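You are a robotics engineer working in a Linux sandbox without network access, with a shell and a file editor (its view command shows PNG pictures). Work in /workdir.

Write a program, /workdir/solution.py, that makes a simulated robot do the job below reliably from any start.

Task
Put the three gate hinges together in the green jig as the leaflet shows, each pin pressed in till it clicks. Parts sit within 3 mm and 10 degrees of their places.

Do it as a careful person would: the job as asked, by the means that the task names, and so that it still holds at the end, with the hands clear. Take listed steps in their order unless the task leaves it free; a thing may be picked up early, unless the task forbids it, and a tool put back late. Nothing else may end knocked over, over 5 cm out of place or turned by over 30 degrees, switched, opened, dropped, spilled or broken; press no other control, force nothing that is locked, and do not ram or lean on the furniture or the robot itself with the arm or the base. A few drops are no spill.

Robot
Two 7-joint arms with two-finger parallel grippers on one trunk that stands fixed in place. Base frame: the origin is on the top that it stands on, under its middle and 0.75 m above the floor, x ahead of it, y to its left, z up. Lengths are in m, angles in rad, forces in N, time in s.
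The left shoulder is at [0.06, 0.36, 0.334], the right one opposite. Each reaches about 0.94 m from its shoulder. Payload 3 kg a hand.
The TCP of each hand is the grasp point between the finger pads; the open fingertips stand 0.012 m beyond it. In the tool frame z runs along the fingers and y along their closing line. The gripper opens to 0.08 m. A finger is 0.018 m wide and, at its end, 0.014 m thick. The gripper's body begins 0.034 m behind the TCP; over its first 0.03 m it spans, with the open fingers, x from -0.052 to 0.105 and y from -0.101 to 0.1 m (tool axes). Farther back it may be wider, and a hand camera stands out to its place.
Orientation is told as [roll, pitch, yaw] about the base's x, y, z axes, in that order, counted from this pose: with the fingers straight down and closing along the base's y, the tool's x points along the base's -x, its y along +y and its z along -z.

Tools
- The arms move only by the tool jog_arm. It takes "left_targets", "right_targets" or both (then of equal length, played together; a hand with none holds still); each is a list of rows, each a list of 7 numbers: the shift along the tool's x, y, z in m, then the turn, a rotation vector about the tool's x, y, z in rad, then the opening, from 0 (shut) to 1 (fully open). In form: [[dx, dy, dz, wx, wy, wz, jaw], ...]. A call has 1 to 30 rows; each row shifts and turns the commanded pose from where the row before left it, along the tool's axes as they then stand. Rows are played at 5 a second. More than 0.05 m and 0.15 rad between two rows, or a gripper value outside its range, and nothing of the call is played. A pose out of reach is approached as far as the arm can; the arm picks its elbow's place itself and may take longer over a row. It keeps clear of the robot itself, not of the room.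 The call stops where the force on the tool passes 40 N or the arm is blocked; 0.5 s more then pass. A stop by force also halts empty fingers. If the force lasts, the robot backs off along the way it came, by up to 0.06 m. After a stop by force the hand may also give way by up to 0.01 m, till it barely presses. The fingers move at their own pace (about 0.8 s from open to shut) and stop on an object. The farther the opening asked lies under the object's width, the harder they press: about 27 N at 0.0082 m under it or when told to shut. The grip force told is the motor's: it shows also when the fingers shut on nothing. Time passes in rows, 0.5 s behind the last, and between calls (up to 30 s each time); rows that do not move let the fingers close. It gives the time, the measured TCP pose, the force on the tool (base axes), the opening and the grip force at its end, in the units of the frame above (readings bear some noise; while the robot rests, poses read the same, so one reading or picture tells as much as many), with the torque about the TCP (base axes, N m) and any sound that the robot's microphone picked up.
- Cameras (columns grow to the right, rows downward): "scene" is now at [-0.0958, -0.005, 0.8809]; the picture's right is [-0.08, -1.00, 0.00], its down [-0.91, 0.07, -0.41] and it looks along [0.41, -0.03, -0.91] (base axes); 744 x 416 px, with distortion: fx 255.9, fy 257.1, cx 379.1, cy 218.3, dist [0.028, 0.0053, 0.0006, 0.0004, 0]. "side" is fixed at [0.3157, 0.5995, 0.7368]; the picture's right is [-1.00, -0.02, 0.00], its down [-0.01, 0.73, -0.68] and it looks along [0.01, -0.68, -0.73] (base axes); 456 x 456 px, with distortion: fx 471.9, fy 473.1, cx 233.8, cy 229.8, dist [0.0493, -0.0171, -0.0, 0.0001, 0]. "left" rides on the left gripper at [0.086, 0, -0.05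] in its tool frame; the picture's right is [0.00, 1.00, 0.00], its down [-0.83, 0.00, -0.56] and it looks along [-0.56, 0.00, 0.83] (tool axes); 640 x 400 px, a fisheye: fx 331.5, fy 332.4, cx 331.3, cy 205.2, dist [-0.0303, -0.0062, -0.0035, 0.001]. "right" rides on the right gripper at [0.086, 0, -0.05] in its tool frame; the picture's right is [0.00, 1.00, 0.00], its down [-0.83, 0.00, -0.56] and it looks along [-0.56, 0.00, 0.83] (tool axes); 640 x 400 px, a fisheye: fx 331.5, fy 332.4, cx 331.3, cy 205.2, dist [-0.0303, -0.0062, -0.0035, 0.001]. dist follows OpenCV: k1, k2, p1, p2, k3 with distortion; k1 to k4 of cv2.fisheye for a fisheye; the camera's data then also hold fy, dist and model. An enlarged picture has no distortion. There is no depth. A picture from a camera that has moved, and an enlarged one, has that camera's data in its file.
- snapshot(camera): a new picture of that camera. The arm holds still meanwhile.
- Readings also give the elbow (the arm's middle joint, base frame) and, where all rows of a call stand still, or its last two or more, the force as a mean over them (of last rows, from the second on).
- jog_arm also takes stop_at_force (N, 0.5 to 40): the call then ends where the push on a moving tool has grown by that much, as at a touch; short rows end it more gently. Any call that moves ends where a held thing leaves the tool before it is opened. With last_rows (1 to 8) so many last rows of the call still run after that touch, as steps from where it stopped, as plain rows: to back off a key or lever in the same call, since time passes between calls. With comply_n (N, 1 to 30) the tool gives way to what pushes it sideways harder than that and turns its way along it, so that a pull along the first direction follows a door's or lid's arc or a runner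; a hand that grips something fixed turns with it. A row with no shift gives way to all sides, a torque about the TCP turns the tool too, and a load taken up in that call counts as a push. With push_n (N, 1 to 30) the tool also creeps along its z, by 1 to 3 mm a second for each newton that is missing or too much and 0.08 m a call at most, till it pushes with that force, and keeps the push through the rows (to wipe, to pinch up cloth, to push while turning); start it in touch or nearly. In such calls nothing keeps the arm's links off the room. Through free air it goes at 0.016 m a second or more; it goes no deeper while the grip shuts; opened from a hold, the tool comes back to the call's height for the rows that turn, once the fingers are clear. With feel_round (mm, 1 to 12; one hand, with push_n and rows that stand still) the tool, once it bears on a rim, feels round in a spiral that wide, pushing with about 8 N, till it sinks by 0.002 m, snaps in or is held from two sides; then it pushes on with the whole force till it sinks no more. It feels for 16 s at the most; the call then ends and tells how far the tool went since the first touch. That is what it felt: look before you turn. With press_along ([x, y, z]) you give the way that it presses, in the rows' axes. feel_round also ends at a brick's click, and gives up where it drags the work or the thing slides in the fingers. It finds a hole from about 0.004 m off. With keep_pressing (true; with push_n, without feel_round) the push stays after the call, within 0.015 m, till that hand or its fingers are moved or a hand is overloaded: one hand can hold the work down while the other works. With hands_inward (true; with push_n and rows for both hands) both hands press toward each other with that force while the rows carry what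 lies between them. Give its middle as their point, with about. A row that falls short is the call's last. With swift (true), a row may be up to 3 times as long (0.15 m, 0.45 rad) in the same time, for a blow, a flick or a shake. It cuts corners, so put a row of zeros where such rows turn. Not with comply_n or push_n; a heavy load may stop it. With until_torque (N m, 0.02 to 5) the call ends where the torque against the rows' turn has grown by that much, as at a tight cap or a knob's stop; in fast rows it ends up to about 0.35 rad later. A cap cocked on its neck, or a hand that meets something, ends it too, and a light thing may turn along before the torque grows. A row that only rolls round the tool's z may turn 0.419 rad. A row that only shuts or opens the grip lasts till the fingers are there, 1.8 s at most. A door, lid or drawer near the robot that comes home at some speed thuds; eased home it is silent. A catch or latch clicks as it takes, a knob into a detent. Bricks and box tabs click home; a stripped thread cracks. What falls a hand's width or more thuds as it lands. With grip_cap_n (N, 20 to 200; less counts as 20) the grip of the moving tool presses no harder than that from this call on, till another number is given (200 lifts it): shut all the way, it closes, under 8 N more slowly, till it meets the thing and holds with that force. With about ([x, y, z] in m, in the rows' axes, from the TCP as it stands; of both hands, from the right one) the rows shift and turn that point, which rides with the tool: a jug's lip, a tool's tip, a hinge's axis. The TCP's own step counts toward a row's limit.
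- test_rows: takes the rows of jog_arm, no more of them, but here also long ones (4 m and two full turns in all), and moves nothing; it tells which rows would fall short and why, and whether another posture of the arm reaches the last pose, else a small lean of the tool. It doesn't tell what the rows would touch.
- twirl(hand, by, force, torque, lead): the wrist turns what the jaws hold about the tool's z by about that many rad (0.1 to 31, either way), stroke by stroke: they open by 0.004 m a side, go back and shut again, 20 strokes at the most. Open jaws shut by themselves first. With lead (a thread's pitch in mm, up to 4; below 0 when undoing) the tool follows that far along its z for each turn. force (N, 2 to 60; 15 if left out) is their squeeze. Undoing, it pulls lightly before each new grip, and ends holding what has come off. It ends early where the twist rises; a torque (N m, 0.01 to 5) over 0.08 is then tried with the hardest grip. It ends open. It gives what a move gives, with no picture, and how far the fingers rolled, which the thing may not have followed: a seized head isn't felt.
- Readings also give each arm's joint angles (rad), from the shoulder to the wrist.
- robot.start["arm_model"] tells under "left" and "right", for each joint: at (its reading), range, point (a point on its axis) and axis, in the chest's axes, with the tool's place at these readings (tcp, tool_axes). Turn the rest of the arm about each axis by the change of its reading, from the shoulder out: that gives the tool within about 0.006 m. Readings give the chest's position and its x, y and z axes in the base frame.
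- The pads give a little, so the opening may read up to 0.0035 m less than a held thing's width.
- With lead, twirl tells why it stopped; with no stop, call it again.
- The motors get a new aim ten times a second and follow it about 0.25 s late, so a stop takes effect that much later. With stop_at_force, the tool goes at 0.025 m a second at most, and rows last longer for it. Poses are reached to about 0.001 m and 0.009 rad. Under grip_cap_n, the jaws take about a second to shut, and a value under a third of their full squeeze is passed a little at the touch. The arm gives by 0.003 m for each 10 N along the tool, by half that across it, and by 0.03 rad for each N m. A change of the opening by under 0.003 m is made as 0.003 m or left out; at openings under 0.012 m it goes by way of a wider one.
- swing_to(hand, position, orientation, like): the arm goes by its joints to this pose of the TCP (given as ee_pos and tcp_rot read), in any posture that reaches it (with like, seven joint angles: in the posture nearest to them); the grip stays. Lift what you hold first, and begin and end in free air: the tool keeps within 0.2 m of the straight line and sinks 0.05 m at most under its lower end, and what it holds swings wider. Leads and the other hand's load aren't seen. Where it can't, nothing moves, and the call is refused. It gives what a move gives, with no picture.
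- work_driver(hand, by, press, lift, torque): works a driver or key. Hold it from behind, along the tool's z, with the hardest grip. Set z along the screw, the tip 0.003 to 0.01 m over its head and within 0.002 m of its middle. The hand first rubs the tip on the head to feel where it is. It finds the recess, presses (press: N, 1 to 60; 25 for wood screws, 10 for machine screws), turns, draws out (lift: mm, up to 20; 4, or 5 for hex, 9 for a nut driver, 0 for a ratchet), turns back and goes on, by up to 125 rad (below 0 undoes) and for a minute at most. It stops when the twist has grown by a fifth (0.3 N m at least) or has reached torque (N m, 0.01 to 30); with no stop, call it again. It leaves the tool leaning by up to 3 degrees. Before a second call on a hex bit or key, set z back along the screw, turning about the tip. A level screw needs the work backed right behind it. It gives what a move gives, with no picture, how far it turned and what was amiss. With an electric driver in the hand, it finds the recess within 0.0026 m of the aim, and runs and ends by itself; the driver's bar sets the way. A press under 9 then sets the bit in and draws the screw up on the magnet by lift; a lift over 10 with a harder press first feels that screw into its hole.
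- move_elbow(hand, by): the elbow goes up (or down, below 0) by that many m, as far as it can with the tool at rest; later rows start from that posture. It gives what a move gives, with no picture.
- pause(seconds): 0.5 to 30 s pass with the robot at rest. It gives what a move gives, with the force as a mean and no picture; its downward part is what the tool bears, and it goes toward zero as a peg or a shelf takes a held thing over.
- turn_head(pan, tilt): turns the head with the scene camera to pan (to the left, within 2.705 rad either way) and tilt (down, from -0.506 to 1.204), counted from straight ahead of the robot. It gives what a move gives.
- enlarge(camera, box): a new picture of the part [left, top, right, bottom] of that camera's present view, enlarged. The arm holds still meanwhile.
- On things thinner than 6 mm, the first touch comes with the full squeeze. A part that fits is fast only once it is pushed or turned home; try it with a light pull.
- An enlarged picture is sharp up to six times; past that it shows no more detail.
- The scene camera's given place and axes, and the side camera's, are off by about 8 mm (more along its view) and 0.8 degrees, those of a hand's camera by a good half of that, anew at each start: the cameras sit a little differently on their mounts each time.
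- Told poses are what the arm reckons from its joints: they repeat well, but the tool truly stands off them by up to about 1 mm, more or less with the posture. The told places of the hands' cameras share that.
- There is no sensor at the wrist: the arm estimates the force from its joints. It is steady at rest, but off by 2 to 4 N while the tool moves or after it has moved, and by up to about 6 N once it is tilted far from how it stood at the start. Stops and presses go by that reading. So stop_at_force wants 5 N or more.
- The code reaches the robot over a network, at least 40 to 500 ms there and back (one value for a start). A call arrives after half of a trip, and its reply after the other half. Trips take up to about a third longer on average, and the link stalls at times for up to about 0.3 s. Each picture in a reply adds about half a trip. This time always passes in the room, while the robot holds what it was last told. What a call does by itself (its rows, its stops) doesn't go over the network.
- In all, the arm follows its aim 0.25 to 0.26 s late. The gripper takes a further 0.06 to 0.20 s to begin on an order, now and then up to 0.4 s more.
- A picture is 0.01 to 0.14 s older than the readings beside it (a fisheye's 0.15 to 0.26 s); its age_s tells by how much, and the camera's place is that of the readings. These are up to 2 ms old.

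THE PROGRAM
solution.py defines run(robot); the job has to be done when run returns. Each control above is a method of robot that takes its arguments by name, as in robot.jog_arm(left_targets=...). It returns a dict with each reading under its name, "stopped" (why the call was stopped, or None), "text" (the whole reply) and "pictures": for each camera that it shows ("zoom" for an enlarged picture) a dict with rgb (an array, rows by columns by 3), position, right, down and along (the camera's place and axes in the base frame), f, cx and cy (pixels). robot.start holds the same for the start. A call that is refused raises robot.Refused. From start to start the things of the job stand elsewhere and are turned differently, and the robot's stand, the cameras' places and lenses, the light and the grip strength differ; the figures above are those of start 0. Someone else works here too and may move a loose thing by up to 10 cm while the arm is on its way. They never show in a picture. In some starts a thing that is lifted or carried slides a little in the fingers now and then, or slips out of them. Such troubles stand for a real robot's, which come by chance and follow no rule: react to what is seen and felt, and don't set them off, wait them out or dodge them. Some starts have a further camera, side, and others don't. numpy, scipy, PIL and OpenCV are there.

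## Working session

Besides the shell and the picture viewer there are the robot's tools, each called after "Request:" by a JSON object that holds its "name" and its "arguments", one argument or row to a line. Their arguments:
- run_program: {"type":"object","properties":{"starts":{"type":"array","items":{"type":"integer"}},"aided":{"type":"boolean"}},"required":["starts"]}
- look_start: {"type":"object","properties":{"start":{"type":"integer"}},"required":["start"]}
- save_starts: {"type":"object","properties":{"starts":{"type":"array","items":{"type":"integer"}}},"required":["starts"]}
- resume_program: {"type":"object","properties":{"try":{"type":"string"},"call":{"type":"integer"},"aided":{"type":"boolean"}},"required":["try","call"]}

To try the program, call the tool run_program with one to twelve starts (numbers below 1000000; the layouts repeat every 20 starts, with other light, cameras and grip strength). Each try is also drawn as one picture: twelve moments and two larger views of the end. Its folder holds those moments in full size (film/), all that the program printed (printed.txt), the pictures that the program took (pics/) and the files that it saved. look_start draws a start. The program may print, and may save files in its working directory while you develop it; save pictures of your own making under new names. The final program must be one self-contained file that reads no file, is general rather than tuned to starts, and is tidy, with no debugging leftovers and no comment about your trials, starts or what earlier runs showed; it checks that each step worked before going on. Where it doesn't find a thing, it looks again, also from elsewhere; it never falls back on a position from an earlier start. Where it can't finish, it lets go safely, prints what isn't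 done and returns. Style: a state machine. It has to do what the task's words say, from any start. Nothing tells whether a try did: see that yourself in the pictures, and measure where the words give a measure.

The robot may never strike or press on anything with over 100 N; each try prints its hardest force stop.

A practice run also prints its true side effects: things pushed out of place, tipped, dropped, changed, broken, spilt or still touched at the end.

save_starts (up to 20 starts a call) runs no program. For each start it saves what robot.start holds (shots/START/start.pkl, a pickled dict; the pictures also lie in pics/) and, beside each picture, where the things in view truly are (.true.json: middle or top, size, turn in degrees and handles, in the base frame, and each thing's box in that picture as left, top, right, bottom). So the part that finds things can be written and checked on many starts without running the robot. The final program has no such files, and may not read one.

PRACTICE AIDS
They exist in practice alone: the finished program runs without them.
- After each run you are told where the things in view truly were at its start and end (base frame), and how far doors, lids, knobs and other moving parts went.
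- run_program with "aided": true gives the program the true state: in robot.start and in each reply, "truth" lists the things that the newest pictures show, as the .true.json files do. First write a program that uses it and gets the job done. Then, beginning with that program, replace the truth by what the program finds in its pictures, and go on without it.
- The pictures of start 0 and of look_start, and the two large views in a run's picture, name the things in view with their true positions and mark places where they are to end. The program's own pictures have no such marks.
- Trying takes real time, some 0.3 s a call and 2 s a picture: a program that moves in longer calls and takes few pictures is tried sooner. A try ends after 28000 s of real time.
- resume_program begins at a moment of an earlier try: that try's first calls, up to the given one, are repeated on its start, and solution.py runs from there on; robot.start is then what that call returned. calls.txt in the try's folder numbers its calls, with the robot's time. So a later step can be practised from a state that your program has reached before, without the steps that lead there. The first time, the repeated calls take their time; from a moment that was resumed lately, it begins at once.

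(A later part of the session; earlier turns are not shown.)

```bash
cd /workdir && cat src/i_pilot.py job1.py devlib.py harness.py dev.py reach2.py t4.py t5.py
```

```text
# ---------------------------------------------------------------- choosing postures and ways

Stance = namedtuple("Stance", "cost slack hand joints park tool")
LEAST_SLACK = -0.005


def stances(hand, now, tools, lift, boxes, opening):
    """Postures lift above any of the tool poses, from which the hand can go straight down to it; best first.

    now holds the present joint angles of both arms. The other arm is parked elsewhere where that helps."""
    found = [postures(hand, tool, 90) for tool in tools]
    goals, joints = np.repeat(tools, [len(rows) for rows in found], 0), np.concatenate(found)
    usable = (joint_room(joints) > GAP_JOINT) & (np.abs(joints[:, 0]) < 2.2)
    goals, joints, result = goals[usable], joints[usable], []
    effort = 0.02 * np.abs(joints - now[hand]).sum(1) + 0.12 * joints[:, 4] ** 2

    def cramp(slack):
        return 100 * np.maximum(0, 0.015 - slack)

    for index, park in enumerate([now[OTHER[hand]], *REST_POSTURES] if len(joints) else []):
        space = Space(hand, park, boxes, finger_balls(opening))
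        slack = space.slack(joints)
        best = np.argsort(effort + cramp(slack))[:30]
        best = best[slack[best] > LEAST_SLACK]
        if len(best):
            tracks = glide(hand, joints[best], pose(lift * UP) @ goals[best])
            slack = space.slack(tracks.reshape(-1, 7)).reshape(len(best), -1).min(1)
            haste = np.abs(np.diff(tracks, axis=1)).max((1, 2))
            costs = effort[best] + cramp(slack) + 3 * haste + 0.2 * (index > 0)
            result += [Stance(cost, room, hand, track[-1], park, goal)
                       for cost, room, track, goal, pace in zip(costs, slack, tracks, goals[best], haste)
                       if room > LEAST_SLACK and pace < 0.25]
        if any(stance.slack > 0.013 for stance in result):
            break
        if index == 0 and Space(hand, None, boxes, space.extra).slack(joints).max() < max(
                [LEAST_SLACK] + [stance.slack + 0.002 for stance in result]):
            break
    return sorted(result, key=lambda stance: stance.cost)


class Pilot:
    """Brings a hand from one place of work to the next."""

    def __init__(self, rig, bench):
        self.rig, self.bench = rig, bench
        self.load = {hand: np.zeros((0, 4)) for hand in HANDS}

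    def stances(self, hand, tools, lift=0.0, without=(), opening=FULL_OPENING):
        now = {each: self.rig.joints(each) for each in HANDS}
        return stances(hand, now, tools, lift, self.bench.boxes(without), opening)

    def travel(self, hand, joints):
        """Swing an arm to a posture, round the things and the other arm."""
        extra = np.r_[finger_balls(self.rig.opening(hand)), self.load[hand]]
        for _ in range(3):
            if np.abs(self.rig.joints(hand) - joints).max() < 0.03:
                return
            space = Space(hand, self.rig.joints(OTHER[hand]), self.bench.boxes(), extra, boldness=0.5)
            way = space.route(self.rig.joints(hand), joints)
            if way is None:
                raise Trouble(f"the {hand} arm has no free way")
            if all(self.rig.swing(hand, posture) < 0.25 or posture is way[-1] for posture in way):
                return
        raise Trouble(f"the {hand} arm does not follow its way")

    def take_up(self, choices):
        """Go to the first of the stances that the robot accepts."""
        trouble = Trouble("no posture reaches the place")
        while choices:
            stance = choices[0]
            try:
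                if Space(OTHER[stance.hand], self.rig.joints(stance.hand), [], finger_balls(FULL_OPENING)).slack(stance.park) < 0:
                    self.travel(stance.hand, REST_POSTURES[0])
                self.travel(OTHER[stance.hand], stance.park)
                self.travel(stance.hand, stance.joints)
                return stance
            except Trouble as error:
                trouble = error
                note(error)
                choices = [other for other in choices if np.abs(other.joints - stance.joints).max() > 0.3]
        raise trouble


class Eyes:
    """The hand cameras."""

    def __init__(self, rig):
        pictures = rig.robot.start["pictures"]
        self.rig, self.told = rig, {hand: inverse(rig.tool(hand)) @ camera_pose(pictures[hand]) for hand in HANDS}
        self.mount = dict(self.told)
        self.lens = {hand: self.view_of(hand, pictures[hand]) for hand in HANDS}

    def view_of(self, hand, picture):
        return View(picture, self.told[hand], self.mount[hand], self.rig.opening(hand))

    def whole(self, hand):
        return self.view_of(hand, self.rig.call("snapshot", camera=hand)["pictures"][hand])

    def close(self, hand, points, margin=0.006):
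        """An enlarged view of the points, with a margin round them."""
        lens = self.lens[hand]
        points = np.reshape(points, (-1, 1, 3)) + margin * np.r_[np.eye(3), -np.eye(3)]
        pixels = lens.pixels(apply(inverse(self.rig.tool(hand) @ self.mount[hand]), points.reshape(-1, 3)))
        low, high = np.clip(pixels.min(0), 0, lens.size), np.clip(pixels.max(0), 0, lens.size)
        half = np.clip((high - low).max() / 2, 54, lens.size.min() / 2)
        middle = np.clip((low + high) / 2, half, lens.size - half)
        box = [int(value) for value in (*(middle - half), *(middle + half))]
        return self.view_of(hand, self.rig.call("enlarge", camera=hand, box=box)["pictures"]["zoom"])


KEEP_RGB=True; VERBOSE=True
def note(*a): print('#',*a)
def mm(d): return '[%s | %s]'%(' '.join('%.1f'%(v*1000) for v in d[:3]),' '.join('%.1f'%np.degrees(v) for v in d[3:]))
def tool_down(x, y, z, yaw, pitch=0.0):
    return pose((x, y, z), about_z(yaw) @ POINTING_DOWN @ turn((0, pitch, 0)))
LOOK_GAP = 0.022
class Job:
    def __init__(self, robot):
        self.rig, self.bench = Rig(robot), Bench()
        self.eyes, self.pilot = Eyes(self.rig), Pilot(self.rig, self.bench)
        self.truth={x['name']:x for x in robot.start['truth']}
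    def learn(self):
        for n,k,r in self.rig.robot.log[-3:]:
            for x in r.get('truth',[]): self.truth[x['name']]=x
    def view_from(self, hand, tools):
        self.pilot.take_up(self.pilot.stances(hand, tools)); self.rig.call('pause',seconds=.5)
        v=self.eyes.whole(hand); self.learn(); return v
    def survey(self):
        rig,bench=self.rig,self.bench
        for h in HANDS:
            g=rig.tool(h); g[2,3]=.37; rig.jog(h,g,stride=.04)
        for h,y in (('left',.2),('right',-.22)):
            self.view_from(h,[tool_down(.36,y,.36,0)])
            self.view_from(h,[tool_down(.36,y,.36,0,.45)])
        bench.jig=true_jig(self.truth); bench.leaflet=true_leaflet(self.truth)
        for h,ys in (('right',(-.42,-.26)),('left',(.3,.12))):
            self.pilot.travel(OTHER[h],REST_POSTURES[0]); self.calibrate(h)
            for y in ys: self.view_from(h,[tool_down(.32,y,.2,0,.6)])
        for p in bench.parts: p.frame=true_part(self.truth,p)
        bench.surveyed=True
    def calibrate(self,hand):
        bench,eyes=self.bench,self.eyes; groups=[]
        for along,yaw in ((-.045,.4),(.045,.4+2.1),(0,.4-2.1)):
            x,y,_=apply(bench.jig,(0,along,0))
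            whole=self.view_from(hand,[tool_down(x,y,.14,yaw+a) for a in (-.35,0,.35)])
            f,q=locate([whole],bench.jig_shape,bench.jig,(.007,.007,.005,.008,.008,.03),grain=1.5*MM)
            views=[eyes.close(hand,apply(f,rectangle(-.035,.04,s-.02,s+.02,.02))) for s in SOCKETS[[0,2],1]]
            f,q2=locate(views,bench.jig_shape,f,(.001,.001,.002,.005,.005,.005)); note('cal',mm(difference(bench.jig,f)),q,q2)
            groups.append((views,f))
        told=eyes.told[hand]
        def gaps(p):
            return np.concatenate([difference(nudged(bench.jig,p[6:]),v[0].tool@told@nudged(np.eye(4),p[:6])@inverse(v[0].camera)@f)*(1,1,1,.1,.1,.1) for v,f in groups]+[p[8:11]*(10,1,1),p[3:6]*.01])/MM
        r=least_squares(gaps,np.zeros(12)); note('mount',hand,mm(r.x[:6]),'jig',mm(r.x[6:]),'rest',np.abs(r.fun).max())
        eyes.mount[hand]=told@nudged(np.eye(4),r.x[:6]); bench.jig=nudged(bench.jig,r.x[6:])
    def choose(self,part):
        groups={}
        for k,(grip,cost,lean) in enumerate(part.grips()): groups.setdefault(k if part.reach else lean,(cost,[]))[1].append(grip)
        best=(np.inf,); opening=2*part.radius+.014; seat=self.bench.jig@part.seat
        for cost,grips in sorted(groups.values(),key=lambda g:g[0]):
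            for hand in HANDS:
                if cost+.6>best[0]: break
                a=self.pilot.stances(hand,[part.frame@g for g in grips],.05,[part],opening)
                if not a or cost+a[0].cost+.3>best[0]: continue
                b=self.pilot.stances(hand,[seat@g for g in grips],part.mouth+LOOK_GAP-part.seat[2,3],[part]+self.bench.stack(part.size),opening)
                if b and cost+a[0].cost+b[0].cost<best[0]: best=(cost+a[0].cost+b[0].cost,a)
        return best[1]
    def see_stored(self,hand,part,spread):
        view=self.eyes.close(hand,part.corners(part.frame),.004+2*spread); screens=self.bench.screens(part.frame,[part])
        if part.kind=='pin':
            b=Shape(); b.slab((-.03,-.03,0),(.03,.03,PIN_BLOCK_TOP)); screens.append((b,standing(*part.frame[:2,3],0)))
        tilt=.004 if part.reach else .015
        f,q=locate([view],part.shape,part.frame,(spread,spread,.7*MM,tilt,tilt,spread*15*(part.reach>0)),screens)
        note('stored',mm(difference(part.frame,f)),'q %.2f'%q); self.learn(); return f,q
    def see_held(self,hand,part,spread=1.0):
        tool=self.rig.tool(hand); frame=tool@self.held
        view=self.eyes.close(hand,part.corners(frame),.006); frame=view.tool@self.held
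        f,q=locate([view],part.shape,frame,spread*np.array([1.5*MM,.4*MM,2.5*MM,.01,.04,.06*(part.reach>0)]),axes=view.tool[:3,:3])
        new=inverse(view.tool)@f; note('held',mm(difference(self.held,new)),'q %.2f'%q,'at',mm(difference(pose(axes=new[:3,:3]),new@pose((0,0,part.grip_level))))); self.held=new; return q
    def see_target(self,hand,part):
        bench=self.bench; stack=bench.stack(part.size); seat=bench.jig@part.seat
        mouth=seat@pose((0,0,part.mouth-part.seat[2,3])); r=.022
        pts=list(apply(mouth,rectangle(-r,r,-r,r,0)))+list(apply(bench.jig,rectangle(-.035,.04,SOCKETS[part.size,1]-r,SOCKETS[part.size,1]+r,.015)))
        view=self.eyes.close(hand,pts,.002); held=(part.shape,view.tool@self.held)
        jig,q=locate([view],bench.jig_shape,bench.jig@pose((*SOCKETS[part.size],0))@pose((*-SOCKETS[part.size],0)),(.0015,.0015,.7*MM,.003,.003,.005),[held]+bench.screens(seat,[part]))
        note('jig',mm(difference(seat,jig@part.seat)),'q %.2f'%q)
        if not stack: return jig@part.seat
        base=stack[min(1,len(stack)-1)]
        screens=[held,(bench.jig_shape,jig)]+[(p.shape,jig@inverse(bench.jig)@p.frame) for p in stack if p is not base]
        f0=jig@base.seat
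        f,q=locate([view],base.shape,f0,(.6*MM,.6*MM,(1.5 if base.kind=='pin' else .4)*MM,.01,.01,.02*(base.reach>0)),screens)
        note('base',base.name,mm(difference(f0,f)),'q %.2f'%q)
        top=apply(f,(0,0,base.height)); seat=jig@part.seat; seat[:2,3]=top[:2]
        return seat
    def do(self,part):
        rig,bench,pilot=self.rig,self.bench,self.pilot
        print('=====',part.name)
        for attempt in range(4):
            choices=self.choose(part); hand=choices[0].hand
            rig.set_opening(hand,2*part.radius+.014)
            st=pilot.take_up(choices); rig.call('pause',seconds=.5); grip=inverse(part.frame)@st.tool
            f,q=self.see_stored(hand,part,.002)
            if q>.3: break
            self.eyes.whole(hand); self.learn(); f=true_part(self.truth,part); note('MOVED?',mm(difference(part.frame,f)),self.truth[SIZES[part.size]+' '+TNAME[part.kind]]); part.frame=f
        def upright(f): return standing(*apply(f,(0,0,part.grip_level))-part.grip_level*UP,yaw_of(f))
        part.frame=upright(f); goal=part.frame@grip
        rig.jog(hand,shifted(goal,.04*UP),goal,stride=.01,stop_at_force=8)
        f,q=self.see_stored(hand,part,.001); note('grip miss',mm(difference(rig.tool(hand),upright(f)@grip)))
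        rig.set_opening(hand,0.0); self.held=inverse(rig.tool(hand))@f; part.frame=None
        rig.jog(hand,shifted(rig.tool(hand),.05*UP),stride=.01)
        if self.see_held(hand,part)<.25 or abs(rig.opening(hand)-2*part.radius)>.003: self.eyes.whole(hand); self.learn(); raise Trouble('lost')
        pilot.load[hand]=part.balls(self.held); seat=bench.jig@part.seat; lift=part.mouth+LOOK_GAP-part.seat[2,3]
        spins=[0] if part.reach else np.arange(18)*np.pi/9
        st=pilot.take_up(pilot.stances(hand,[seat@standing(0,0,0,s)@inverse(self.held) for s in spins],lift,bench.stack(part.size),2*part.radius+.01))
        rig.call('pause',seconds=.5); spin=inverse(seat)@st.tool@self.held
        if self.see_held(hand,part)<.25 or abs(rig.opening(hand)-2*part.radius)>.003: self.eyes.whole(hand); self.learn(); raise Trouble('lost')
        seat=self.see_target(hand,part); goal=seat@spin@inverse(self.held); depth=part.mouth-part.seat[2,3]
        rig.jog(hand,shifted(goal,(depth+.015)*UP),shifted(goal,(depth+.006)*UP),stride=.01)
        note('above miss',mm(difference(shifted(goal,(depth+.006)*UP),rig.tool(hand))))
        end={'washer':.003,'pin':-.006}.get(part.kind,-.002)
        rig.jog(hand,shifted(goal,(depth+.003)*UP),shifted(goal,end*UP),stride=.005,stop_at_force=10)
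        note('in miss',mm(difference(goal,rig.tool(hand))))
        if part.kind=='pin':
            self.eyes.close(hand,part.corners(seat))
            r=rig.play(hand,np.zeros((10,6)),push_n=28); note('pressed',mm(difference(goal,rig.tool(hand))))
        self.eyes.close(hand,part.corners(seat)); frame=rig.tool(hand)@self.held
        rig.set_opening(hand,2*part.radius+.01); pilot.load[hand]=np.zeros((0,4))
        rig.jog(hand,shifted(goal,lift*UP))
        view=self.eyes.close(hand,part.corners(seat),.01); self.learn()
        f,q=locate([view],part.shape,seat,(MM,MM,3*MM,.015,.015,.04*(part.reach>0)),[(bench.jig_shape,bench.jig)]+bench.screens(seat,[part]))
        note('SEATED',mm(difference(seat,f)),'q %.2f'%q,self.truth[SIZES[part.size]+' '+TNAME[part.kind]])
        part.frame=bench.jig@part.seat; part.seated=True
def run(robot):
    job=Job(robot); job.survey()
    for p in job.bench.parts: job.do(p)
    for h in HANDS: job.pilot.travel(h,REST_POSTURES[0])
SIZES_=('small','medium','large')
def truth_boxes(t,skip=()):
    out=[]
    for n,x in t.items():
        if n in skip: continue
        f=standing(*x['centre'],np.radians(x['yaw'])); h=np.array(x['size'])/2
        if n=='hinge leaflet':
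            g=f@pose((0,-h[1],-h[2]),turn((-np.radians(30),0,0)))
            out.append(block(g,(-.21,0,0),(.21,.05,.308)))
        elif n=='hinge pin board':
            out.append(block(f,-h,(h[0],h[1],-h[2]+.011))); out.append(block(f,(-.09,.018,-h[2]),(.09,.062,h[2])))
        else: out.append(block(f,-h,h))
    return out
def axis_of(t,n):
    x=t[n]; f=standing(*x['centre'][:2],x['foot_top_z'][0],np.radians(x['yaw']))
    if 'leaf' in n:
        s=-1 if 'lower' in n else 1
        f=f@standing(0,s*(x['size'][1]-x['size'][0])/2,0,-s*np.pi/2)
    return f
def down(p,yaw,lean=(0,0,0)): return pose(p,turn(lean)@about_z(yaw)@POINTING_DOWN)
TNAME={'pin':'hinge pin','washer':'nylon washer','lower leaf':'lower leaf','upper leaf':'upper leaf'}
def true_part(t,p): return axis_of(t,SIZES[p.size]+' '+TNAME[p.kind])
def true_jig(t): return axis_of(t,'hinge jig')@standing(0,0,0,np.pi/2)
def true_leaflet(t):
    x=t['hinge leaflet']; return standing(*x['centre'][:2],0,np.radians(x['yaw']))@standing(0,-x['size'][1]/2,0,np.pi/2)


import pickle as _pickle, time as _time
np.set_printoptions(precision=4, suppress=True, linewidth=200)
class _Spy:
    def __init__(s, robot):
        s._r = robot; s.start = robot.start; s.Refused = robot.Refused; s.log = [('start', {}, robot.start)]; s.n = 0
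    def __getattr__(s, name):
        f = getattr(s._r, name)
        def g(**k):
            t = _time.time(); s.n += 1
            try: r = f(**k)
            except s.Refused as e:
                print('  [%d] %s REFUSED %s' % (s.n, name, e), {a: np.round(b, 3).tolist() for a, b in k.items() if a in ('like', 'position')}); s.log.append((name, k, {'refused': str(e), 'pictures': {}})); raise
            rr = dict(r); rr['pictures'] = {c: {a: (b if a != 'rgb' else cv2.imencode('.png', b)[1]) for a, b in p.items() if a != 'rgb' or KEEP_RGB} for c, p in r.get('pictures', {}).items()}
            s.log.append((name, k, rr))
            if 'left_ee_pos' in r:
                h = s.h = k.get('hand') or ('left' if 'left_targets' in k else 'right' if 'right_targets' in k else s.__dict__.get('h', 'right'))
                opts = {a: b for a, b in k.items() if 'targets' not in a and a not in ('hand', 'position', 'orientation', 'like')}
                extra = [l for l in r['text'].split('\n') if not l.startswith(('left_', 'right_', 'chest', 'head', 'time_s', 'stops so far')) and 'joints allow' not in l]
                dq = ' dq %.2f' % np.abs(np.array(k['like']) - r[h + '_joint angles']).max() if 'like' in k else ''
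                if VERBOSE or extra or r['stopped']:
                    print('  [%d] %.0fs %s %s %s p%s r%s F%s w%s%s %s' % (s.n, r['time_s'], name, h[0], opts or '', r[h + '_ee_pos'], r[h + '_tcp_rot'], r[h + '_force'], r[h + '_gripper_width'], dq, ' | '.join(extra)))
            return r
        return g
_run = run
def run(robot):
    spy = _Spy(robot); t = _time.time()
    try: _run(spy)
    finally:
        _pickle.dump(spy.log, open('log.pkl', 'wb')); print('real time %.0f s' % (_time.time() - t))
import glob,pickle,time
for f in sorted(glob.glob('/workdir/src/[a-i]_*.py')): exec(compile(open(f).read(),f,'exec'))
exec(open('/workdir/devlib.py').read())
from truth import truth,start
np.set_printoptions(precision=3,suppress=True,linewidth=200)
def load(run):
    """list of (index, hand, View) of a logged run"""
    L=pickle.load(open(f'/workdir/runs/{run}/log.pkl','rb'))
    class R: start=L[0][2]
    rig=Rig(R); told={h:inverse(rig.tool(h))@camera_pose(R.start['pictures'][h]) for h in HANDS}; out=[]
    for i,(n,k,r) in enumerate(L[1:],1):
        if 'left_ee_pos' in r: rig.reading=r
        if k.get('camera') in HANDS:
            h=k['camera']; p=dict(list(r['pictures'].values())[0]); p['rgb']=p['rgb'] if p['rgb'].ndim==3 else cv2.imdecode(p['rgb'],1); v=View(p,told[h],told[h],rig.opening(h)); v.hand=h; v.i=i; out.append(v)
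    return out,told,L
def draw(view,items,screens=(),up=1):
    im=np.clip(view.image,0,255).astype(np.uint8).copy()
    if up!=1: im=cv2.resize(im,None,fx=up,fy=up,interpolation=cv2.INTER_CUBIC)
    for shape,frame in items:
        t=Trace(view,shape,frame,screens); loc=inverse(view.camera)@frame
        gap,clear=t.offsets(loc,.2*MM); ok=clear*np.exp(-.5*(gap/max(.6,.15*MM*t.scale))**2)
        for p,o in zip(t.pixels(loc),ok): cv2.circle(im,tuple(int(v*16) for v in (p+.5)*up-.5),20,(0,255,255) if o>.4 else (255,0,0),-1,cv2.LINE_AA,4)
    return im
def sheet(ims,cols,size=480,out='/workdir/pics/z.png'):
    rows=(len(ims)+cols-1)//cols; W=np.zeros((rows*size,cols*size,3),np.uint8)
    for j,im in enumerate(ims):
        k=size/max(im.shape[:2]); im=cv2.resize(im,None,fx=k,fy=k,interpolation=cv2.INTER_AREA)[:size,:size]
        W[j//cols*size:j//cols*size+im.shape[0],j%cols*size:j%cols*size+im.shape[1]]=im
    cv2.imwrite(out,W[...,::-1])
def parts_of(hand,q,other):
    fr=link_frames(hand,q); P=ball_places(fr,BALL_LINK,BALLS); r=BALLS[:,3]; a,b=SELF_PAIRS
    d=np.linalg.norm(P[:,a]-P[:,b],axis=2)-r[a]-r[b]; k=np.unravel_index(d.argmin(),d.shape)
    out='self %.0f (%d-%d @%d)'%(d.min()*1e3,BALL_LINK[a[k[1]]],BALL_LINK[b[k[1]]],k[0])
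    O=ball_places(link_frames(OTHER[hand],other),BALL_LINK,BALLS)[0]; d=np.linalg.norm(P[:,:,None]-O,axis=3)-r[:,None]-r; k=np.unravel_index(d.argmin(),d.shape)
    out+=' arms %.0f (%d-%d @%d)'%(d.min()*1e3,BALL_LINK[k[1]],BALL_LINK[k[2]],k[0])
    for j,bx in enumerate(FIXTURES):
        g=np.array([box_gaps(P[:,BALL_LINK==l],r[BALL_LINK==l],[bx]) for l in range(9)]); k=np.unravel_index(g.argmin(),g.shape); out+=' fix%d %.0f (%d @%d)'%(j,g.min()*1e3,k[0],k[1])
    out+=' joint %.2f'%joint_room(np.atleast_2d(q)).min()+' low %.0f'%(1e3*(P[:,MOVING,2]-r[MOVING]).min())
    return out
from dev import *
import sys
def leaflet_box(f): return block(f@pose(axes=turn((0,LEAFLET_LEAN,0))),(0,-.21,0),(.05,.21,.308))
def choose(part,parts,J,fixed,now):
    def boxes(skip): return fixed+[b for p in parts if p not in skip for b in p.boxes()]
    stack=[p for p in parts if p.size==part.size and p.seated]
    G=part.grips(); groups={}
    for k,(g,c,lean) in enumerate(G): groups.setdefault(k if part.reach else lean,(c,[],lean))[1].append(g)
    best=(9e9,); op=2*part.radius+.014; seat=J@part.seat
    for c,gs,lean in sorted(groups.values(),key=lambda g:g[0]):
        if c+.6>best[0]: break
        for h in HANDS:
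            a=stances(h,now,[part.frame@g for g in gs],.05,boxes([part]),op)
            if not a or c+a[0].cost+.3>best[0]: continue
            b=stances(h,now,[seat@g for g in gs],part.mouth+.022-seat[2,3],boxes([part]+stack),op)
            if b and c+a[0].cost+b[0].cost<best[0]: best=(c+a[0].cost+b[0].cost,a[0],b[0],lean,c)
    return best
for i in map(int,sys.argv[1:]):
    t=truth(i); parts=[Part(k,s) for k in ('lower leaf','pin','washer','upper leaf') for s in range(3)]
    try:
        for p in parts: p.frame=true_part(t,p)
    except KeyError as e: print(i,'missing',e); continue
    J=true_jig(t); wy=max(.58,max(-p.frame[1,3] for p in parts)+.115)
    fixed=[block(pose(),(-1,-2,0),(1,-wy,2)),block(pose(),(.63,-1,0),(1,1,2)),leaflet_box(true_leaflet(t)),block(J,(-.065,-.13,0),(.065,.13,.012))]
    now={h:REST_POSTURES[0] for h in HANDS}; out=[]; t0=time.time()
    for p in parts:
        b=choose(p,parts,J,fixed,now)
        out.append('%s%d:FAIL'%(p.kind[0],p.size) if len(b)==1 else '%s%d:%s %2.0f/%2.0f%s%s%s'%(p.kind[0],p.size,b[1].hand[0].upper(),b[1].slack*1e3,b[2].slack*1e3,' ln%d'%b[3] if b[3] else '',' f' if abs(b[1].joints[4])>1.7 else '',' back' if b[4]>=.8 else ''))
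        p.frame=J@p.seat; p.seated=True
    print(i,'%.0fs'%(time.time()-t0),' | '.join(out),flush=True)
from dev import *
import sys
L=pickle.load(open(f'runs/{sys.argv[1]}/log.pkl','rb')); last=L[0][2]; seen=set()
for i,(n,k,r) in enumerate(L):
    if n=='swing_to':
        h=k['hand']; a=np.array(last[h+'_joint angles']); b=np.array(k['like']); o=last[OTHER[h]+'_joint angles']
        s=parts_of(h,np.linspace(a,b,11),o); step=np.abs(b-a).max(); arms=float(s.split('arms ')[1].split()[0]); own=float(s.split()[1])
        if ('refused' in r and (step<.15 or i<214)) or ('refused' not in r and min(arms,own)<float(sys.argv[2])): print(i,h[0],'REF' if 'refused' in r else 'ok ','step %.2f'%step,b.round(1),s.split(' fix1')[0],s.split('fix2')[1].split('fix3')[0])
    if 'left_ee_pos' in r: last=r
from dev import *
def skel(h,q):
    f=link_frames(h,q)[0,:,:3,3]; P=[f[0],f[1],f[3],f[4],f[5],f[7],f[8]]
    return [np.linspace(a,b,25) for a,b in zip(P,P[1:])]
def dist(h,q,o):
    A,B=skel(h,q),skel(OTHER[h],o); D=np.array([[np.linalg.norm(a[:,None]-b,axis=2).min() for b in B] for a in A]); return D.min(),np.unravel_index(D.argmin(),D.shape)
def pole(h,q):
    A=skel(h,q); b=np.linspace((0,0,.09),(-.11,0,.88),50); D=[np.linalg.norm(a[:,None]-b,axis=2).min() for a in A]; return min(D),int(np.argmin(D))
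rows=[]
for run in ('007_start0','009_start0','011_start0'):
  L=pickle.load(open(f'runs/{run}/log.pkl','rb')); last=L[0][2]
  for i,(n,k,r) in enumerate(L):
    if n=='swing_to':
        h=k['hand']; a=np.array(last[h+'_joint angles']); b=np.array(k['like']); o=last[OTHER[h]+'_joint angles']; step=np.abs(b-a).max()
        if 'refused' not in r or step<.06:
            W=np.linspace(a,b,9)[1:]; d=min(dist(h,q,o) for q in W); p=min(pole(h,q) for q in W); rows.append((d[0],run[:3],i,h[0],'REF' if 'refused' in r else 'ok',tuple(map(int,d[1])),'start %.3f'%dist(h,a,o)[0],'pole %.3f %d'%p))
    if 'left_ee_pos' in r: last=r
for r in sorted(rows)[:62]: print('%.3f'%r[0],*r[1:])
```

```bash
cd /workdir && cat runs/011_start0/printed.txt | head -150; ls start0/pics shots/0 shots/0/pics pics; cat shots/0/pics/000_scene.true.json | head -c 5000
```

```text
  [1] 2s jog_arm l  p[0.5044, 0.2794, 0.3707] r[0.0, 0.0, 0.0] F[-0.8, -1.0, 0.3] w0.08 
  [2] 3s jog_arm r  p[0.6637, -0.2065, 0.3707] r[-0.001, 0.0, -0.002] F[1.5, 0.5, -2.2] w0.08 
  [3] 4s swing_to l  p[0.3593, 0.2001, 0.3598] r[0.002, -0.002, 0.0] F[-0.3, -0.9, -0.2] w0.08 dq 0.01 
  [4] 6s pause l {'seconds': 0.5} p[0.3598, 0.2, 0.3599] r[0.0, 0.0, 0.0] F[-0.2, -1.0, -0.2] w0.08 
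  [6] 8s swing_to l  p[0.3598, 0.2, 0.3601] r[0.003, 0.445, 0.0] F[0.2, -2.4, 0.1] w0.08 dq 0.01 
  [7] 9s pause l {'seconds': 0.5} p[0.3598, 0.2001, 0.36] r[0.005, 0.447, 0.002] F[-0.1, -2.5, -0.1] w0.08 
  [9] 13s swing_to r  p[0.3597, -0.2198, 0.3598] r[-0.002, 0.0, 0.004] F[1.4, 0.5, -0.3] w0.08 dq 0.01 
  [10] 14s pause r {'seconds': 0.5} p[0.36, -0.2199, 0.3602] r[-0.002, 0.002, 0.004] F[1.5, 0.4, -0.3] w0.08 
  [12] 16s swing_to r  p[0.3603, -0.2196, 0.3603] r[-0.002, 0.45, -0.003] F[1.2, -0.5, -1.6] w0.08 dq 0.02 
  [13] 18s pause r {'seconds': 0.5} p[0.3602, -0.2197, 0.3604] r[-0.002, 0.45, -0.005] F[1.0, -0.4, -1.6] w0.08 
  [15] 20s swing_to l  p[0.4756, 0.3606, 0.5417] r[0.0, -0.038, 0.0] F[-0.3, -1.9, 1.7] w0.08 dq 0.00 
  [16] 22s swing_to r  p[0.3403, -0.05, 0.1394] r[0.0, 0.002, 0.753] F[1.7, -1.0, -0.6] w0.08 dq 0.01 
  [17] 24s pause r {'seconds': 0.5} p[0.3405, -0.0502, 0.1396] r[0.0, 0.002, 0.751] F[1.9, -0.9, -0.7] w0.08 
# cal [2.9 2.0 -5.1 | 0.0 -0.1 -0.4] 0.5609189773942045 0.7411377605448592
  [21] 29s swing_to r  p[0.2561, -0.0174, 0.1401] r[0.0, 0.0, 2.154] F[3.0, -1.3, -1.1] w0.08 dq 0.06 
  [22] 30s pause r {'seconds': 0.5} p[0.2564, -0.0174, 0.1401] r[0.0, 0.0, 2.15] F[3.0, -1.3, -1.1] w0.08 
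# cal [-0.8 2.4 -5.1 | 0.1 -0.0 -0.4] 0.5260335216398551 0.7872253879380673
  [26] 36s swing_to r  p[0.2989, -0.0338, 0.1402] r[0.002, 0.002, -2.049] F[0.2, -1.3, -0.8] w0.08 dq 0.07 
  [27] 38s pause r {'seconds': 0.5} p[0.2987, -0.0339, 0.1401] r[0.002, 0.002, -2.051] F[0.3, -1.4, -0.9] w0.08 
# cal [-0.7 -2.0 -5.0 | 0.0 -0.0 -0.4] 0.546478614678605 0.7884410067608687
# mount right [-0.3 0.8 -5.6 | 0.1 0.2 -0.2] jig [0.7 0.2 0.0 | 0.0 -0.0 -0.2] rest 0.11791648549513846
  [31] 45s swing_to r  p[0.3197, -0.42, 0.1999] r[-0.005, 0.603, -0.005] F[0.8, 0.4, -0.9] w0.08 dq 0.06 
  [32] 47s pause r {'seconds': 0.5} p[0.3199, -0.42, 0.1998] r[-0.004, 0.603, -0.003] F[1.0, 0.4, -0.9] w0.08 
  [34] 49s swing_to r  p[0.3196, -0.2596, 0.1997] r[0.002, 0.601, 0.005] F[0.0, -1.1, -0.2] w0.08 dq 0.00 
  [35] 51s pause r {'seconds': 0.5} p[0.3196, -0.2599, 0.1997] r[0.003, 0.601, 0.004] F[0.1, -0.9, -0.2] w0.08 
  [37] 54s swing_to r  p[0.4751, -0.3604, 0.542] r[0.001, -0.043, -0.004] F[-0.1, 0.7, -1.2] w0.08 dq 0.02 
  [38] 56s swing_to l  p[0.4297, 0.0403, 0.3538] r[0.0, -0.007, -0.225] F[-0.1, 0.1, 0.7] w0.08 dq 0.03 
  [39] 58s swing_to l  p[0.3419, -0.0501, 0.1399] r[0.0, 0.004, 0.052] F[-1.3, -0.6, 1.2] w0.08 dq 0.02 
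  [40] 59s pause l {'seconds': 0.5} p[0.342, -0.05, 0.1399] r[0.0, 0.004, 0.051] F[-1.3, -0.5, 1.1] w0.08 
# cal [0.2 -0.8 4.4 | -0.1 -0.0 -0.1] 0.6286790043879911 0.8074561034493615
  [44] 67s swing_to l  p[0.2575, -0.0178, 0.1404] r[0.002, 0.002, 2.499] F[0.6, -0.3, 0.0] w0.08 dq 0.02 
  [45] 68s pause l {'seconds': 0.5} p[0.2576, -0.0178, 0.1404] r[0.002, 0.002, 2.501] F[0.4, -0.4, 0.2] w0.08 
# cal [0.6 0.5 4.2 | 0.1 -0.1 -0.1] 0.5556260889288198 0.7921756810911375
  [49] 74s swing_to l  p[0.2995, -0.0341, 0.1402] r[-0.005, 0.002, -2.054] F[-0.6, -1.1, 1.3] w0.08 dq 0.02 
  [50] 76s pause l {'seconds': 0.5} p[0.2995, -0.034, 0.1401] r[-0.005, 0.002, -2.056] F[-0.6, -1.0, 1.2] w0.08 
# cal [-0.7 0.5 4.1 | 0.1 0.1 -0.1] 0.5702440820784795 0.7872202829638317
# mount left [0.2 -2.4 3.5 | -0.0 0.3 -0.2] jig [0.1 -0.0 0.0 | 0.0 -0.0 0.2] rest 0.1898078098979905
  [54] 80s swing_to l  p[0.3204, 0.3, 0.1999] r[0.0, 0.599, 0.0] F[0.6, -3.5, 0.3] w0.08 dq 0.02 
  [55] 82s pause l {'seconds': 0.5} p[0.3205, 0.3001, 0.1999] r[0.0, 0.599, 0.0] F[-0.1, -3.6, 0.2] w0.08 
  [57] 84s swing_to l  p[0.32, 0.1196, 0.1997] r[0.003, 0.599, 0.0] F[-0.7, -3.0, 0.9] w0.08 dq 0.05 
  [58] 85s pause l {'seconds': 0.5} p[0.3203, 0.12, 0.1999] r[0.0, 0.598, 0.0] F[-0.5, -3.4, 0.7] w0.08 
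===== small lower leaf
  [60] 88s jog_arm r  p[0.4754, -0.36, 0.5418] r[0.002, -0.042, -0.002] F[0.7, 0.0, -1.2] w0.035 
  [61] 90s swing_to l  p[0.4757, 0.3602, 0.5418] r[0.0, -0.042, 0.002] F[-0.3, -0.8, 0.0] w0.08 dq 0.00 
  [62] 94s swing_to r  p[0.3828, 0.0486, 0.336] r[-0.005, 0.0, 2.292] F[1.1, -1.0, -1.2] w0.035 dq 0.10 
  [63] 95s swing_to r  p[0.2087, 0.1501, 0.095] r[0.003, 0.001, -2.964] F[1.4, 0.2, 0.5] w0.035 dq 0.05 
  [64] 97s pause r {'seconds': 0.5} p[0.2089, 0.1501, 0.0953] r[0.002, 0.001, -2.967] F[0.9, 0.3, 0.0] w0.035 
# stored [-0.3 -0.6 -0.5 | 0.1 -0.0 0.3] q 0.73
  [66] 100s jog_arm r {'stop_at_force': 8} p[0.2089, 0.1488, 0.0438] r[0.002, 0.001, -2.967] F[2.0, -1.2, -0.8] w0.035 
# stored [0.0 0.2 0.4 | 0.0 -0.0 -0.1] q 0.63
# grip miss [-0.1 0.6 1.0 | 0.1 0.1 0.2]
  [68] 102s jog_arm r  p[0.209, 0.1489, 0.044] r[0.002, 0.002, -2.958] F[1.4, -0.7, -0.2] w0.021 
  [69] 104s jog_arm r  p[0.2084, 0.149, 0.0934] r[0.002, 0.0, -2.958] F[1.2, -0.5, -2.2] w0.021 
# held [-0.7 0.4 0.4 | -0.2 -0.5 -0.6] q 0.64 at [-0.5 -0.2 -0.5 | 0.0 0.0 0.0]
  [71] 108s swing_to r  p[0.2157, -0.017, 0.0835] r[0.0, 0.007, -1.686] F[0.6, 0.4, -2.8] w0.021 dq 0.08 
  [72] 110s pause r {'seconds': 0.5} p[0.2156, -0.0169, 0.0839] r[0.0, 0.007, -1.677] F[0.2, -0.1, -2.5] w0.021 
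# held [0.5 0.1 -0.2 | 0.1 0.3 -0.1] q 0.59 at [-0.2 -0.1 -0.6 | 0.0 0.0 0.0]
# jig [-0.4 0.2 0.0 | 0.0 -0.0 -0.2] q 0.70
  [75] 112s jog_arm r  p[0.214, -0.0171, 0.067] r[0.0, 0.005, -1.686] F[0.8, -1.1, -1.6] w0.021 
# above miss [-0.7 -0.1 -0.4 | 0.0 0.1 -0.0]
  [76] 115s jog_arm r {'stop_at_force': 10} p[0.2149, -0.017, 0.0449] r[0.0, 0.005, -1.686] F[-0.4, 0.5, -1.6] w0.021 stopped in row 6 (right hand): the force on the tool changed by as much as was asked; the commanded pose now lies on the row's line, as far along as the tool got
# in miss [0.2 0.0 -0.5 | 0.0 0.1 -0.0]
  [78] 116s jog_arm r  p[0.2149, -0.017, 0.0447] r[0.0, 0.007, -1.686] F[-0.7, 0.2, -0.1] w0.031 
  [79] 118s jog_arm r  p[0.2146, -0.0176, 0.0827] r[0.009, 0.007, -1.686] F[1.1, -0.5, -2.5] w0.031 
# SEATED [0.4 0.1 -0.5 | 0.0 0.1 0.1] q 0.60 {'name': 'small lower leaf', 'centre': [0.222, 0.003, 0.033], 'size': [0.021, 0.063, 0.042], 'yaw': -21.0, 'tilt': 0, 'foot_top_z': [0.012, 0.054]}
===== medium lower leaf
  [81] 120s jog_arm r  p[0.2145, -0.0174, 0.0832] r[0.009, 0.007, -1.686] F[0.4, -0.8, -2.4] w0.038 
  [82] 124s swing_to r  p[0.2893, 0.3295, 0.2173] r[-0.265, 0.251, -3.002] F[0.3, 0.6, -0.9] w0.038 dq 0.01 
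  [83] 125s swing_to r  p[0.2202, 0.2888, 0.1019] r[0.003, 0.002, 3.051] F[0.3, 0.2, 0.5] w0.038 dq 0.02 
  [84] 126s pause r {'seconds': 0.5} p[0.2205, 0.2891, 0.1022] r[0.003, 0.002, 3.053] F[0.4, 0.1, 0.6] w0.038 
# stored [-0.1 0.0 -0.1 | -0.0 0.0 0.3] q 0.67
  [86] 130s jog_arm r {'stop_at_force': 8} p[0.2202, 0.2895, 0.0516] r[-0.005, 0.0, 3.061] F[0.7, -0.5, 0.1] w0.038 
# stored [-0.3 -0.2 0.1 | -0.0 -0.0 0.1] q 0.62
# grip miss [0.0 -0.5 0.4 | -0.3 0.0 -0.0]
  [88] 132s jog_arm r  p[0.2202, 0.2895, 0.0518] r[-0.005, 0.002, 3.061] F[0.7, 0.1, -0.2] w0.0228 
  [89] 134s jog_arm r  p[0.2208, 0.2891, 0.1016] r[-0.007, 0.0, 3.061] F[-0.7, -1.0, -3.2] w0.0228 
# held [0.2 -0.3 -0.2 | -0.3 -0.0 -0.2] q 0.42 at [0.3 -0.1 -0.4 | 0.0 0.0 0.0]
  [91] 139s swing_to r  p[0.3023, 0.1183, 0.2006] r[0.042, 0.373, -1.832] F[0.7, 0.1, -4.7] w0.0228 dq 0.07 
  [92] 141s swing_to r  p[0.2939, -0.0481, 0.0906] r[-0.012, -0.002, -1.939] F[0.0, -0.7, -2.6] w0.0228 dq 0.05 
  [93] 142s pause r {'seconds': 0.5} p[0.294, -0.0478, 0.0907] r[-0.012, 0.0, -1.939] F[0.0, -0.6, -2.7] w0.0228 
# held [-0.1 -0.2 0.0 | 0.1 -0.2 0.1] q 0.48 at [0.3 -0.2 -0.3 | 0.0 0.0 0.0]
# jig [-0.0 0.0 0.1 | -0.0 -0.0 -0.1] q 0.73
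  [96] 145s jog_arm r  p[0.2945, -0.0486, 0.0749] r[-0.006, 0.011, -1.937] F[-0.6, 0.0, -2.5] w0.0228 
# above miss [0.1 -0.4 0.1 | 0.2 -0.3 0.1]
  [97] 147s jog_arm r {'stop_at_force': 10} p[0.2947, -0.0485, 0.0526] r[-0.014, 0.006, -1.939] F[0.2, -0.4, -1.5] w0.0228 stopped in row 6 (right hand): the force on the tool changed by as much as was asked; the commanded pose now lies on the row's line, as far along as the tool got
# in miss [0.3 -0.3 -0.2 | 0.1 0.2 0.0]
  [99] 149s jog_arm r  p[0.2948, -0.0484, 0.0528] r[-0.014, 0.007, -1.939] F[0.2, -0.5, 0.0] w0.0338 
  [100] 150s jog_arm r  p[0.294, -0.0481, 0.0901] r[-0.012, 0.0, -1.939] F[0.1, -0.6, -1.0] w0.0338 
# SEATED [0.3 -0.1 -0.4 | 0.1 0.2 -0.2] q 0.68 {'name': 'medium lower leaf', 'centre': [0.303, -0.025, 0.037], 'size': [0.024, 0.073, 0.049], 'yaw': -21.0, 'tilt': 0, 'foot_top_z': [0.012, 0.061]}
===== large lower leaf
  [102] 153s jog_arm r  p[0.2939, -0.0478, 0.0908] r[-0.012, 0.0, -1.939] F[-0.1, -0.2, -0.8] w0.0408 
  [103] 154s swing_to r  p[0.2959, 0.0161, 0.1365] r[0.026, 0.059, -2.002] F[-0.3, -0.7, -1.1] w0.0408 dq 0.02 
  [104] 157s swing_to r  p[0.2149, 0.2196, 0.109] r[0.002, 0.0, 3.058] F[0.8, -1.0, 0.0] w0.0408 dq 0.01 
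  [105] 158s pause r {'seconds': 0.5} p[0.2153, 0.2195, 0.1093] r[0.0, 0.0, 3.058] F[0.9, -0.9, -0.1] w0.0408 
# stored [-0.5 -0.1 -0.4 | 0.0 0.0 0.3] q 0.60
  [107] 162s jog_arm r {'stop_at_force': 8} p[0.2147, 0.2195, 0.0586] r[0.0, 0.0, 3.058] F[0.0, -1.2, 1.1] w0.0408 
# stored [-0.3 -0.1 0.0 | 0.1 -0.0 -0.0] q 0.58
# grip miss [-0.4 -0.3 0.1 | 0.0 0.0 0.0]
  [109] 164s jog_arm r  p[0.2146, 0.2195, 0.0587] r[0.0, 0.0, 3.059] F[0.4, -0.8, 1.1] w0.0257 
  [110] 166s jog_arm r  p[0.215, 0.2192, 0.1083] r[0.0, -0.002, 3.059] F[1.0, 1.7, -5.0] w0.0257 
# held [-0.7 -0.3 0.2 | -0.2 -0.0 -0.1] q 0.60 at [-1.0 -0.2 0.3 | 0.0 0.0 0.0]
  [112] 169s swing_to r  p[0.3113, 0.1853, 0.2185] r[-0.441, 0.062, -3.126] F[0.4, 0.7, -4.4] w0.0257 dq 0.00 
  [113] 172s swing_to r  p[0.3745, -0.0781, 0.0983] r[-0.002, 0.0, -1.939] F[0.5, 0.6, -2.2] w0.0257 dq 0.01 
  [114] 173s pause r {'seconds': 0.5} p[0.3747, -0.0777, 0.0985] r[-0.003, 0.0, -1.939] F[0.3, 0.6, -2.0] w0.0257 
# held [0.2 -0.0 -0.2 | 0.0 -0.1 -0.0] q 0.54 at [-0.6 -0.2 0.1 | 0.0 0.0 0.0]
# jig [-0.3 -0.3 0.2 | -0.0 -0.0 -0.1] q 0.70
  [117] 176s jog_arm r  p[0.3733, -0.0776, 0.0822] r[-0.003, 0.0, -1.939] F[-0.6, -0.5, -2.3] w0.0257 
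# above miss [-0.5 0.4 -0.1 | -0.1 0.1 -0.0]
  [118] 178s jog_arm r {'stop_at_force': 10} p[0.3737, -0.0783, 0.0596] r[-0.003, 0.0, -1.939] F[0.6, -0.4, -2.6] w0.0257 stopped in row 6 (right hand): the force on the tool changed by as much as was asked; the commanded pose now lies on the row's line, as far along as the tool got
# in miss [-0.1 -0.3 -0.7 | -0.1 0.1 -0.0]
  [120] 180s jog_arm r  p[0.3739, -0.0782, 0.0597] r[-0.003, 0.0, -1.939] F[0.6, -0.3, 0.1] w0.0367 
  [121] 181s jog_arm r  p[0.3735, -0.0777, 0.0984] r[-0.002, 0.005, -1.937] F[1.4, -0.1, -1.2] w0.0367 
# SEATED [0.1 -0.0 -1.1 | 0.2 0.1 -0.4] q 0.54 {'name': 'large lower leaf', 'centre': [0.384, -0.052, 0.04], 'size': [0.027, 0.083, 0.056], 'yaw': -21.0, 'tilt': 0, 'foot_top_z': [0.012, 0.068]}
===== small pin
  [123] 185s jog_arm l  p[0.476, 0.3599, 0.5417] r[0.0, -0.042, 0.002] F[-1.0, -0.4, -0.4] w0.0259 
  [124] 188s swing_to r  p[0.4757, -0.1902, 0.4135] r[-0.016, 0.051, 1.915] F[-0.2, 0.8, -1.1] w0.0367 dq 0.02 
  [125] 192s swing_to r  p[0.4756, -0.3604, 0.5415] r[0.0, -0.042, 0.0] F[-0.2, 0.0, -1.2] w0.0367 dq 0.00 
  [126] 193s swing_to l  p[0.4527, 0.2764, 0.5495] r[-0.202, -0.059, -0.241] F[-0.9, -0.4, -0.3] w0.0259 dq 0.01 
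  [127] 196s swing_to l  p[0.3184, -0.2899, 0.3214] r[-0.272, -0.29, -0.995] F[-0.3, -0.2, -0.1] w0.0259 dq 0.01 
  [128] 198s swing_to l  p[0.3007, -0.3766, 0.1069] r[0.004, 0.0, -1.238] F[-1.5, -0.8, 0.4] w0.0259 dq 0.02 
  [129] 199s pause l {'seconds': 0.5} p[0.3007, -0.3767, 0.1071] r[0.002, -0.002, -1.238] F[-1.7, -0.8, 0.3] w0.0259 
# stored [0.5 0.4 -0.0 | 0.0 -0.0 0.0] q 0.83
  [131] 203s jog_arm l {'stop_at_force': 8} p[0.3021, -0.3767, 0.0564] r[0.002, -0.002, -1.238] F[-0.1, -0.5, 0.9] w0.0259 
# stored [0.2 0.0 -0.0 | 0.1 0.0 0.0] q 0.69
# grip miss [-0.4 0.1 0.5 | 0.1 0.1 -0.1]
  [133] 205s jog_arm l  p[0.3021, -0.3767, 0.0567] r[-0.007, 0.001, -1.237] F[-0.2, -0.3, 1.2] w0.0116 
  [134] 207s jog_arm l  p[0.3015, -0.3766, 0.1064] r[-0.007, 0.001, -1.237] F[-1.5, -1.7, -2.1] w0.0116 
# held [-0.1 0.1 0.4 | 0.5 -0.1 0.0] q 0.78 at [0.1 0.0 0.2 | 0.0 0.0 0.0]
  [136] swing_to REFUSED it found no way there; nothing moved {'position': [0.255, -0.338, 0.144], 'like': [1.234, 0.715, 0.077, 1.534, -0.065, 0.813, -0.081]}
  [137] 210s swing_to l  p[0.2884, -0.3667, 0.1194] r[-0.003, -0.024, -1.293] F[-0.3, -2.0, -0.4] w0.0116 dq 0.00 
  [138] swing_to REFUSED it found no way there; nothing moved {'position': [0.255, -0.338, 0.144], 'like': [1.234, 0.715, 0.077, 1.534, -0.065, 0.813, -0.081]}
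  [139] 211s swing_to l  p[0.2783, -0.3595, 0.1274] r[-0.002, -0.042, -1.332] F[-1.2, -1.9, -0.1] w0.0114 dq 0.00 
  [140] swing_to REFUSED it found no way there; nothing moved {'position': [0.255, -0.338, 0.144], 'like': [1.234, 0.715, 0.077, 1.534, -0.065, 0.813, -0.081]}
  [141] swing_to REFUSED it found no way there; nothing moved {'position': [0.273, -0.355, 0.132], 'like': [1.233, 0.816, 0.063, 1.378, -0.053, 0.896, -0.045]}
  [142] swing_to REFUSED it found no way there; nothing moved {'position': [0.277, -0.358, 0.129], 'like': [1.233, 0.841, 0.06, 1.339, -0.05, 0.917, -0.036]}
# swing_to was refused: it found no way there; nothing moved
  [143] swing_to REFUSED it found no way there; nothing moved {'position': [0.215, -0.018, 0.122], 'like': [1.231, 0.026, -0.049, 2.703, 0.002, 0.414, 0.292]}
  [144] 214s swing_to l  p[0.2691, -0.2709, 0.1356] r[0.007, -0.024, -1.195] F[-1.3, -1.3, -0.9] w0.0114 dq 0.02 
  [145] 217s swing_to l  p[0.2152, -0.0175, 0.1223] r[0.002, 0.002, -0.888] F[-1.5, -1.8, -0.4] w0.0113 dq 0.07 
  [146] 219s pause l {'seconds': 0.5} p[0.2152, -0.0175, 0.1222] r[0.002, 0.002, -0.888] F[-0.9, -1.7, -0.3] w0.0113 
# held [0.0 -0.0 0.1 | 0.1 0.1 0.0] q 0.74 at [0.1 0.0 0.2 | 0.0 0.0 0.0]
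# jig [0.2 0.1 0.1 | 0.0 0.0 0.0] q 0.68
# base small lower leaf [0.3 0.5 0.0 | -0.2 -0.1 0.1] q 0.75
  [149] 221s jog_arm l  p[0.2156, -0.0167, 0.106] r[0.002, 0.002, -0.888] F[-0.9, -1.6, 0.7] w0.0113 
# above miss [0.1 0.0 -0.3 | 0.1 0.0 -0.1]
  [150] 224s jog_arm l {'stop_at_force': 10} p[0.2154, -0.017, 0.0833] r[-0.003, -0.005, -0.888] F[-0.9, -2.2, -1.8] w0.0113 stopped in row 8 (left hand): the force on the tool changed by as much as was asked; the commanded pose now lies on the row's line, as far along as the tool got
# in miss [-0.1 -0.3 9.0 | -0.4 0.0 -0.1]
  [152] 227s jog_arm l {'push_n': 28} p[0.2161, -0.0185, 0.0779] r[-0.004, -0.01, -0.888] F[-2.5, 3.8, 29.2] w0.0113 heard: snap
# pressed [0.6 -1.8 3.6 | -0.6 -0.1 -0.1]
  [154] 230s jog_arm l  p[0.2161, -0.0186, 0.078] r[-0.005, -0.01, -0.888] F[-0.4, -1.1, 0.6] w0.0223 
pics:
scenes0.png
scenes1.png
scenes2.png
scenes3.png
z.png

shots/0:
pics
start.pkl

shots/0/pics:
000_left.json
000_left.png
000_left.true.json
000_right.json
000_right.png
000_right.true.json
000_scene.json
000_scene.png
000_scene.true.json
000_side.json
000_side.png
000_side.true.json

start0/pics:
000_left.json
000_left.png
000_right.json
000_right.png
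000_scene.json
000_scene.png
000_side.json
000_side.png
{"time_s": 0.0, "things": [{"name": "hinge jig", "centre": [0.299, -0.034, 0.014], "size": [0.26, 0.13, 0.028], "yaw": -21.0, "tilt": 0, "foot_top_z": [0.0, 0.028], "box": [350, 180, 403, 251]}, {"name": "small lower leaf", "centre": [0.23, 0.148, 0.032], "size": [0.021, 0.063, 0.042], "yaw": -95.0, "tilt": 0, "foot_top_z": [0.011, 0.053], "box": [322, 222, 331, 243]}, {"name": "small nylon washer", "centre": [0.211, -0.421, 0.023], "size": [0.02, 0.021, 0.005], "yaw": -101.0, "tilt": 0, "foot_top_z": [0.02, 0.025]}, {"name": "small upper leaf", "centre": [0.374, 0.277, 0.039], "size": [0.021, 0.063, 0.056], "yaw": -95.0, "tilt": 0, "foot_top_z": [0.011, 0.067], "box": [288, 189, 297, 209]}, {"name": "medium lower leaf", "centre": [0.245, 0.287, 0.036], "size": [0.024, 0.073, 0.049], "yaw": -95.0, "tilt": 0, "foot_top_z": [0.011, 0.06], "box": [280, 219, 291, 244]}, {"name": "medium nylon washer", "centre": [0.234, -0.303, 0.023], "size": [0.023, 0.024, 0.005], "yaw": -101.0, "tilt": 0, "foot_top_z": [0.02, 0.025], "box": [451, 220, 458, 227]}, {"name": "medium upper leaf", "centre": [0.365, 0.207, 0.043], "size": [0.024, 0.073, 0.065], "yaw": -95.0, "tilt": 0, "foot_top_z": [0.011, 0.076], "box": [306, 187, 316, 211]}, {"name": "large lower leaf", "centre": [0.243, 0.217, 0.039], "size": [0.027, 0.083, 0.056], "yaw": -95.0, "tilt": 0, "foot_top_z": [0.011, 0.067], "box": [299, 216, 312, 245]}, {"name": "large nylon washer", "centre": [0.223, -0.362, 0.023], "size": [0.026, 0.027, 0.005], "yaw": -101.0, "tilt": 0, "foot_top_z": [0.02, 0.025], "box": [467, 221, 475, 228]}, {"name": "large upper leaf", "centre": [0.356, 0.138, 0.048], "size": [0.027, 0.083, 0.073], "yaw": -95.0, "tilt": 0, "foot_top_z": [0.011, 0.084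], "box": [325, 185, 335, 213]}, {"name": "small hinge pin", "centre": [0.301, -0.377, 0.037], "size": [0.012, 0.012, 0.052], "yaw": -11.0, "tilt": 0, "foot_top_z": [0.011, 0.063], "box": [469, 198, 476, 206]}, {"name": "medium hinge pin", "centre": [0.29, -0.436, 0.037], "size": [0.014, 0.014, 0.052], "yaw": -11.0, "tilt": 0, "foot_top_z": [0.011, 0.063], "box": [485, 199, 494, 208]}, {"name": "large hinge pin", "centre": [0.313, -0.318, 0.037], "size": [0.016, 0.016, 0.052], "yaw": -11.0, "tilt": 0, "foot_top_z": [0.011, 0.063], "box": [452, 196, 460, 204]}, {"name": "hinge leaflet", "centre": [0.58, -0.191, 0.133], "size": [0.42, 0.193, 0.265], "yaw": -92.0, "tilt": 0, "foot_top_z": [0.0, 0.265], "box": [354, 82, 481, 171]}, {"name": "hinge leaf board", "centre": [0.3, 0.212, 0.006], "size": [0.22, 0.22, 0.011], "yaw": -95.0, "tilt": 0, "foot_top_z": [0.0, 0.011], "box": [275, 192, 342, 248]}]}
```

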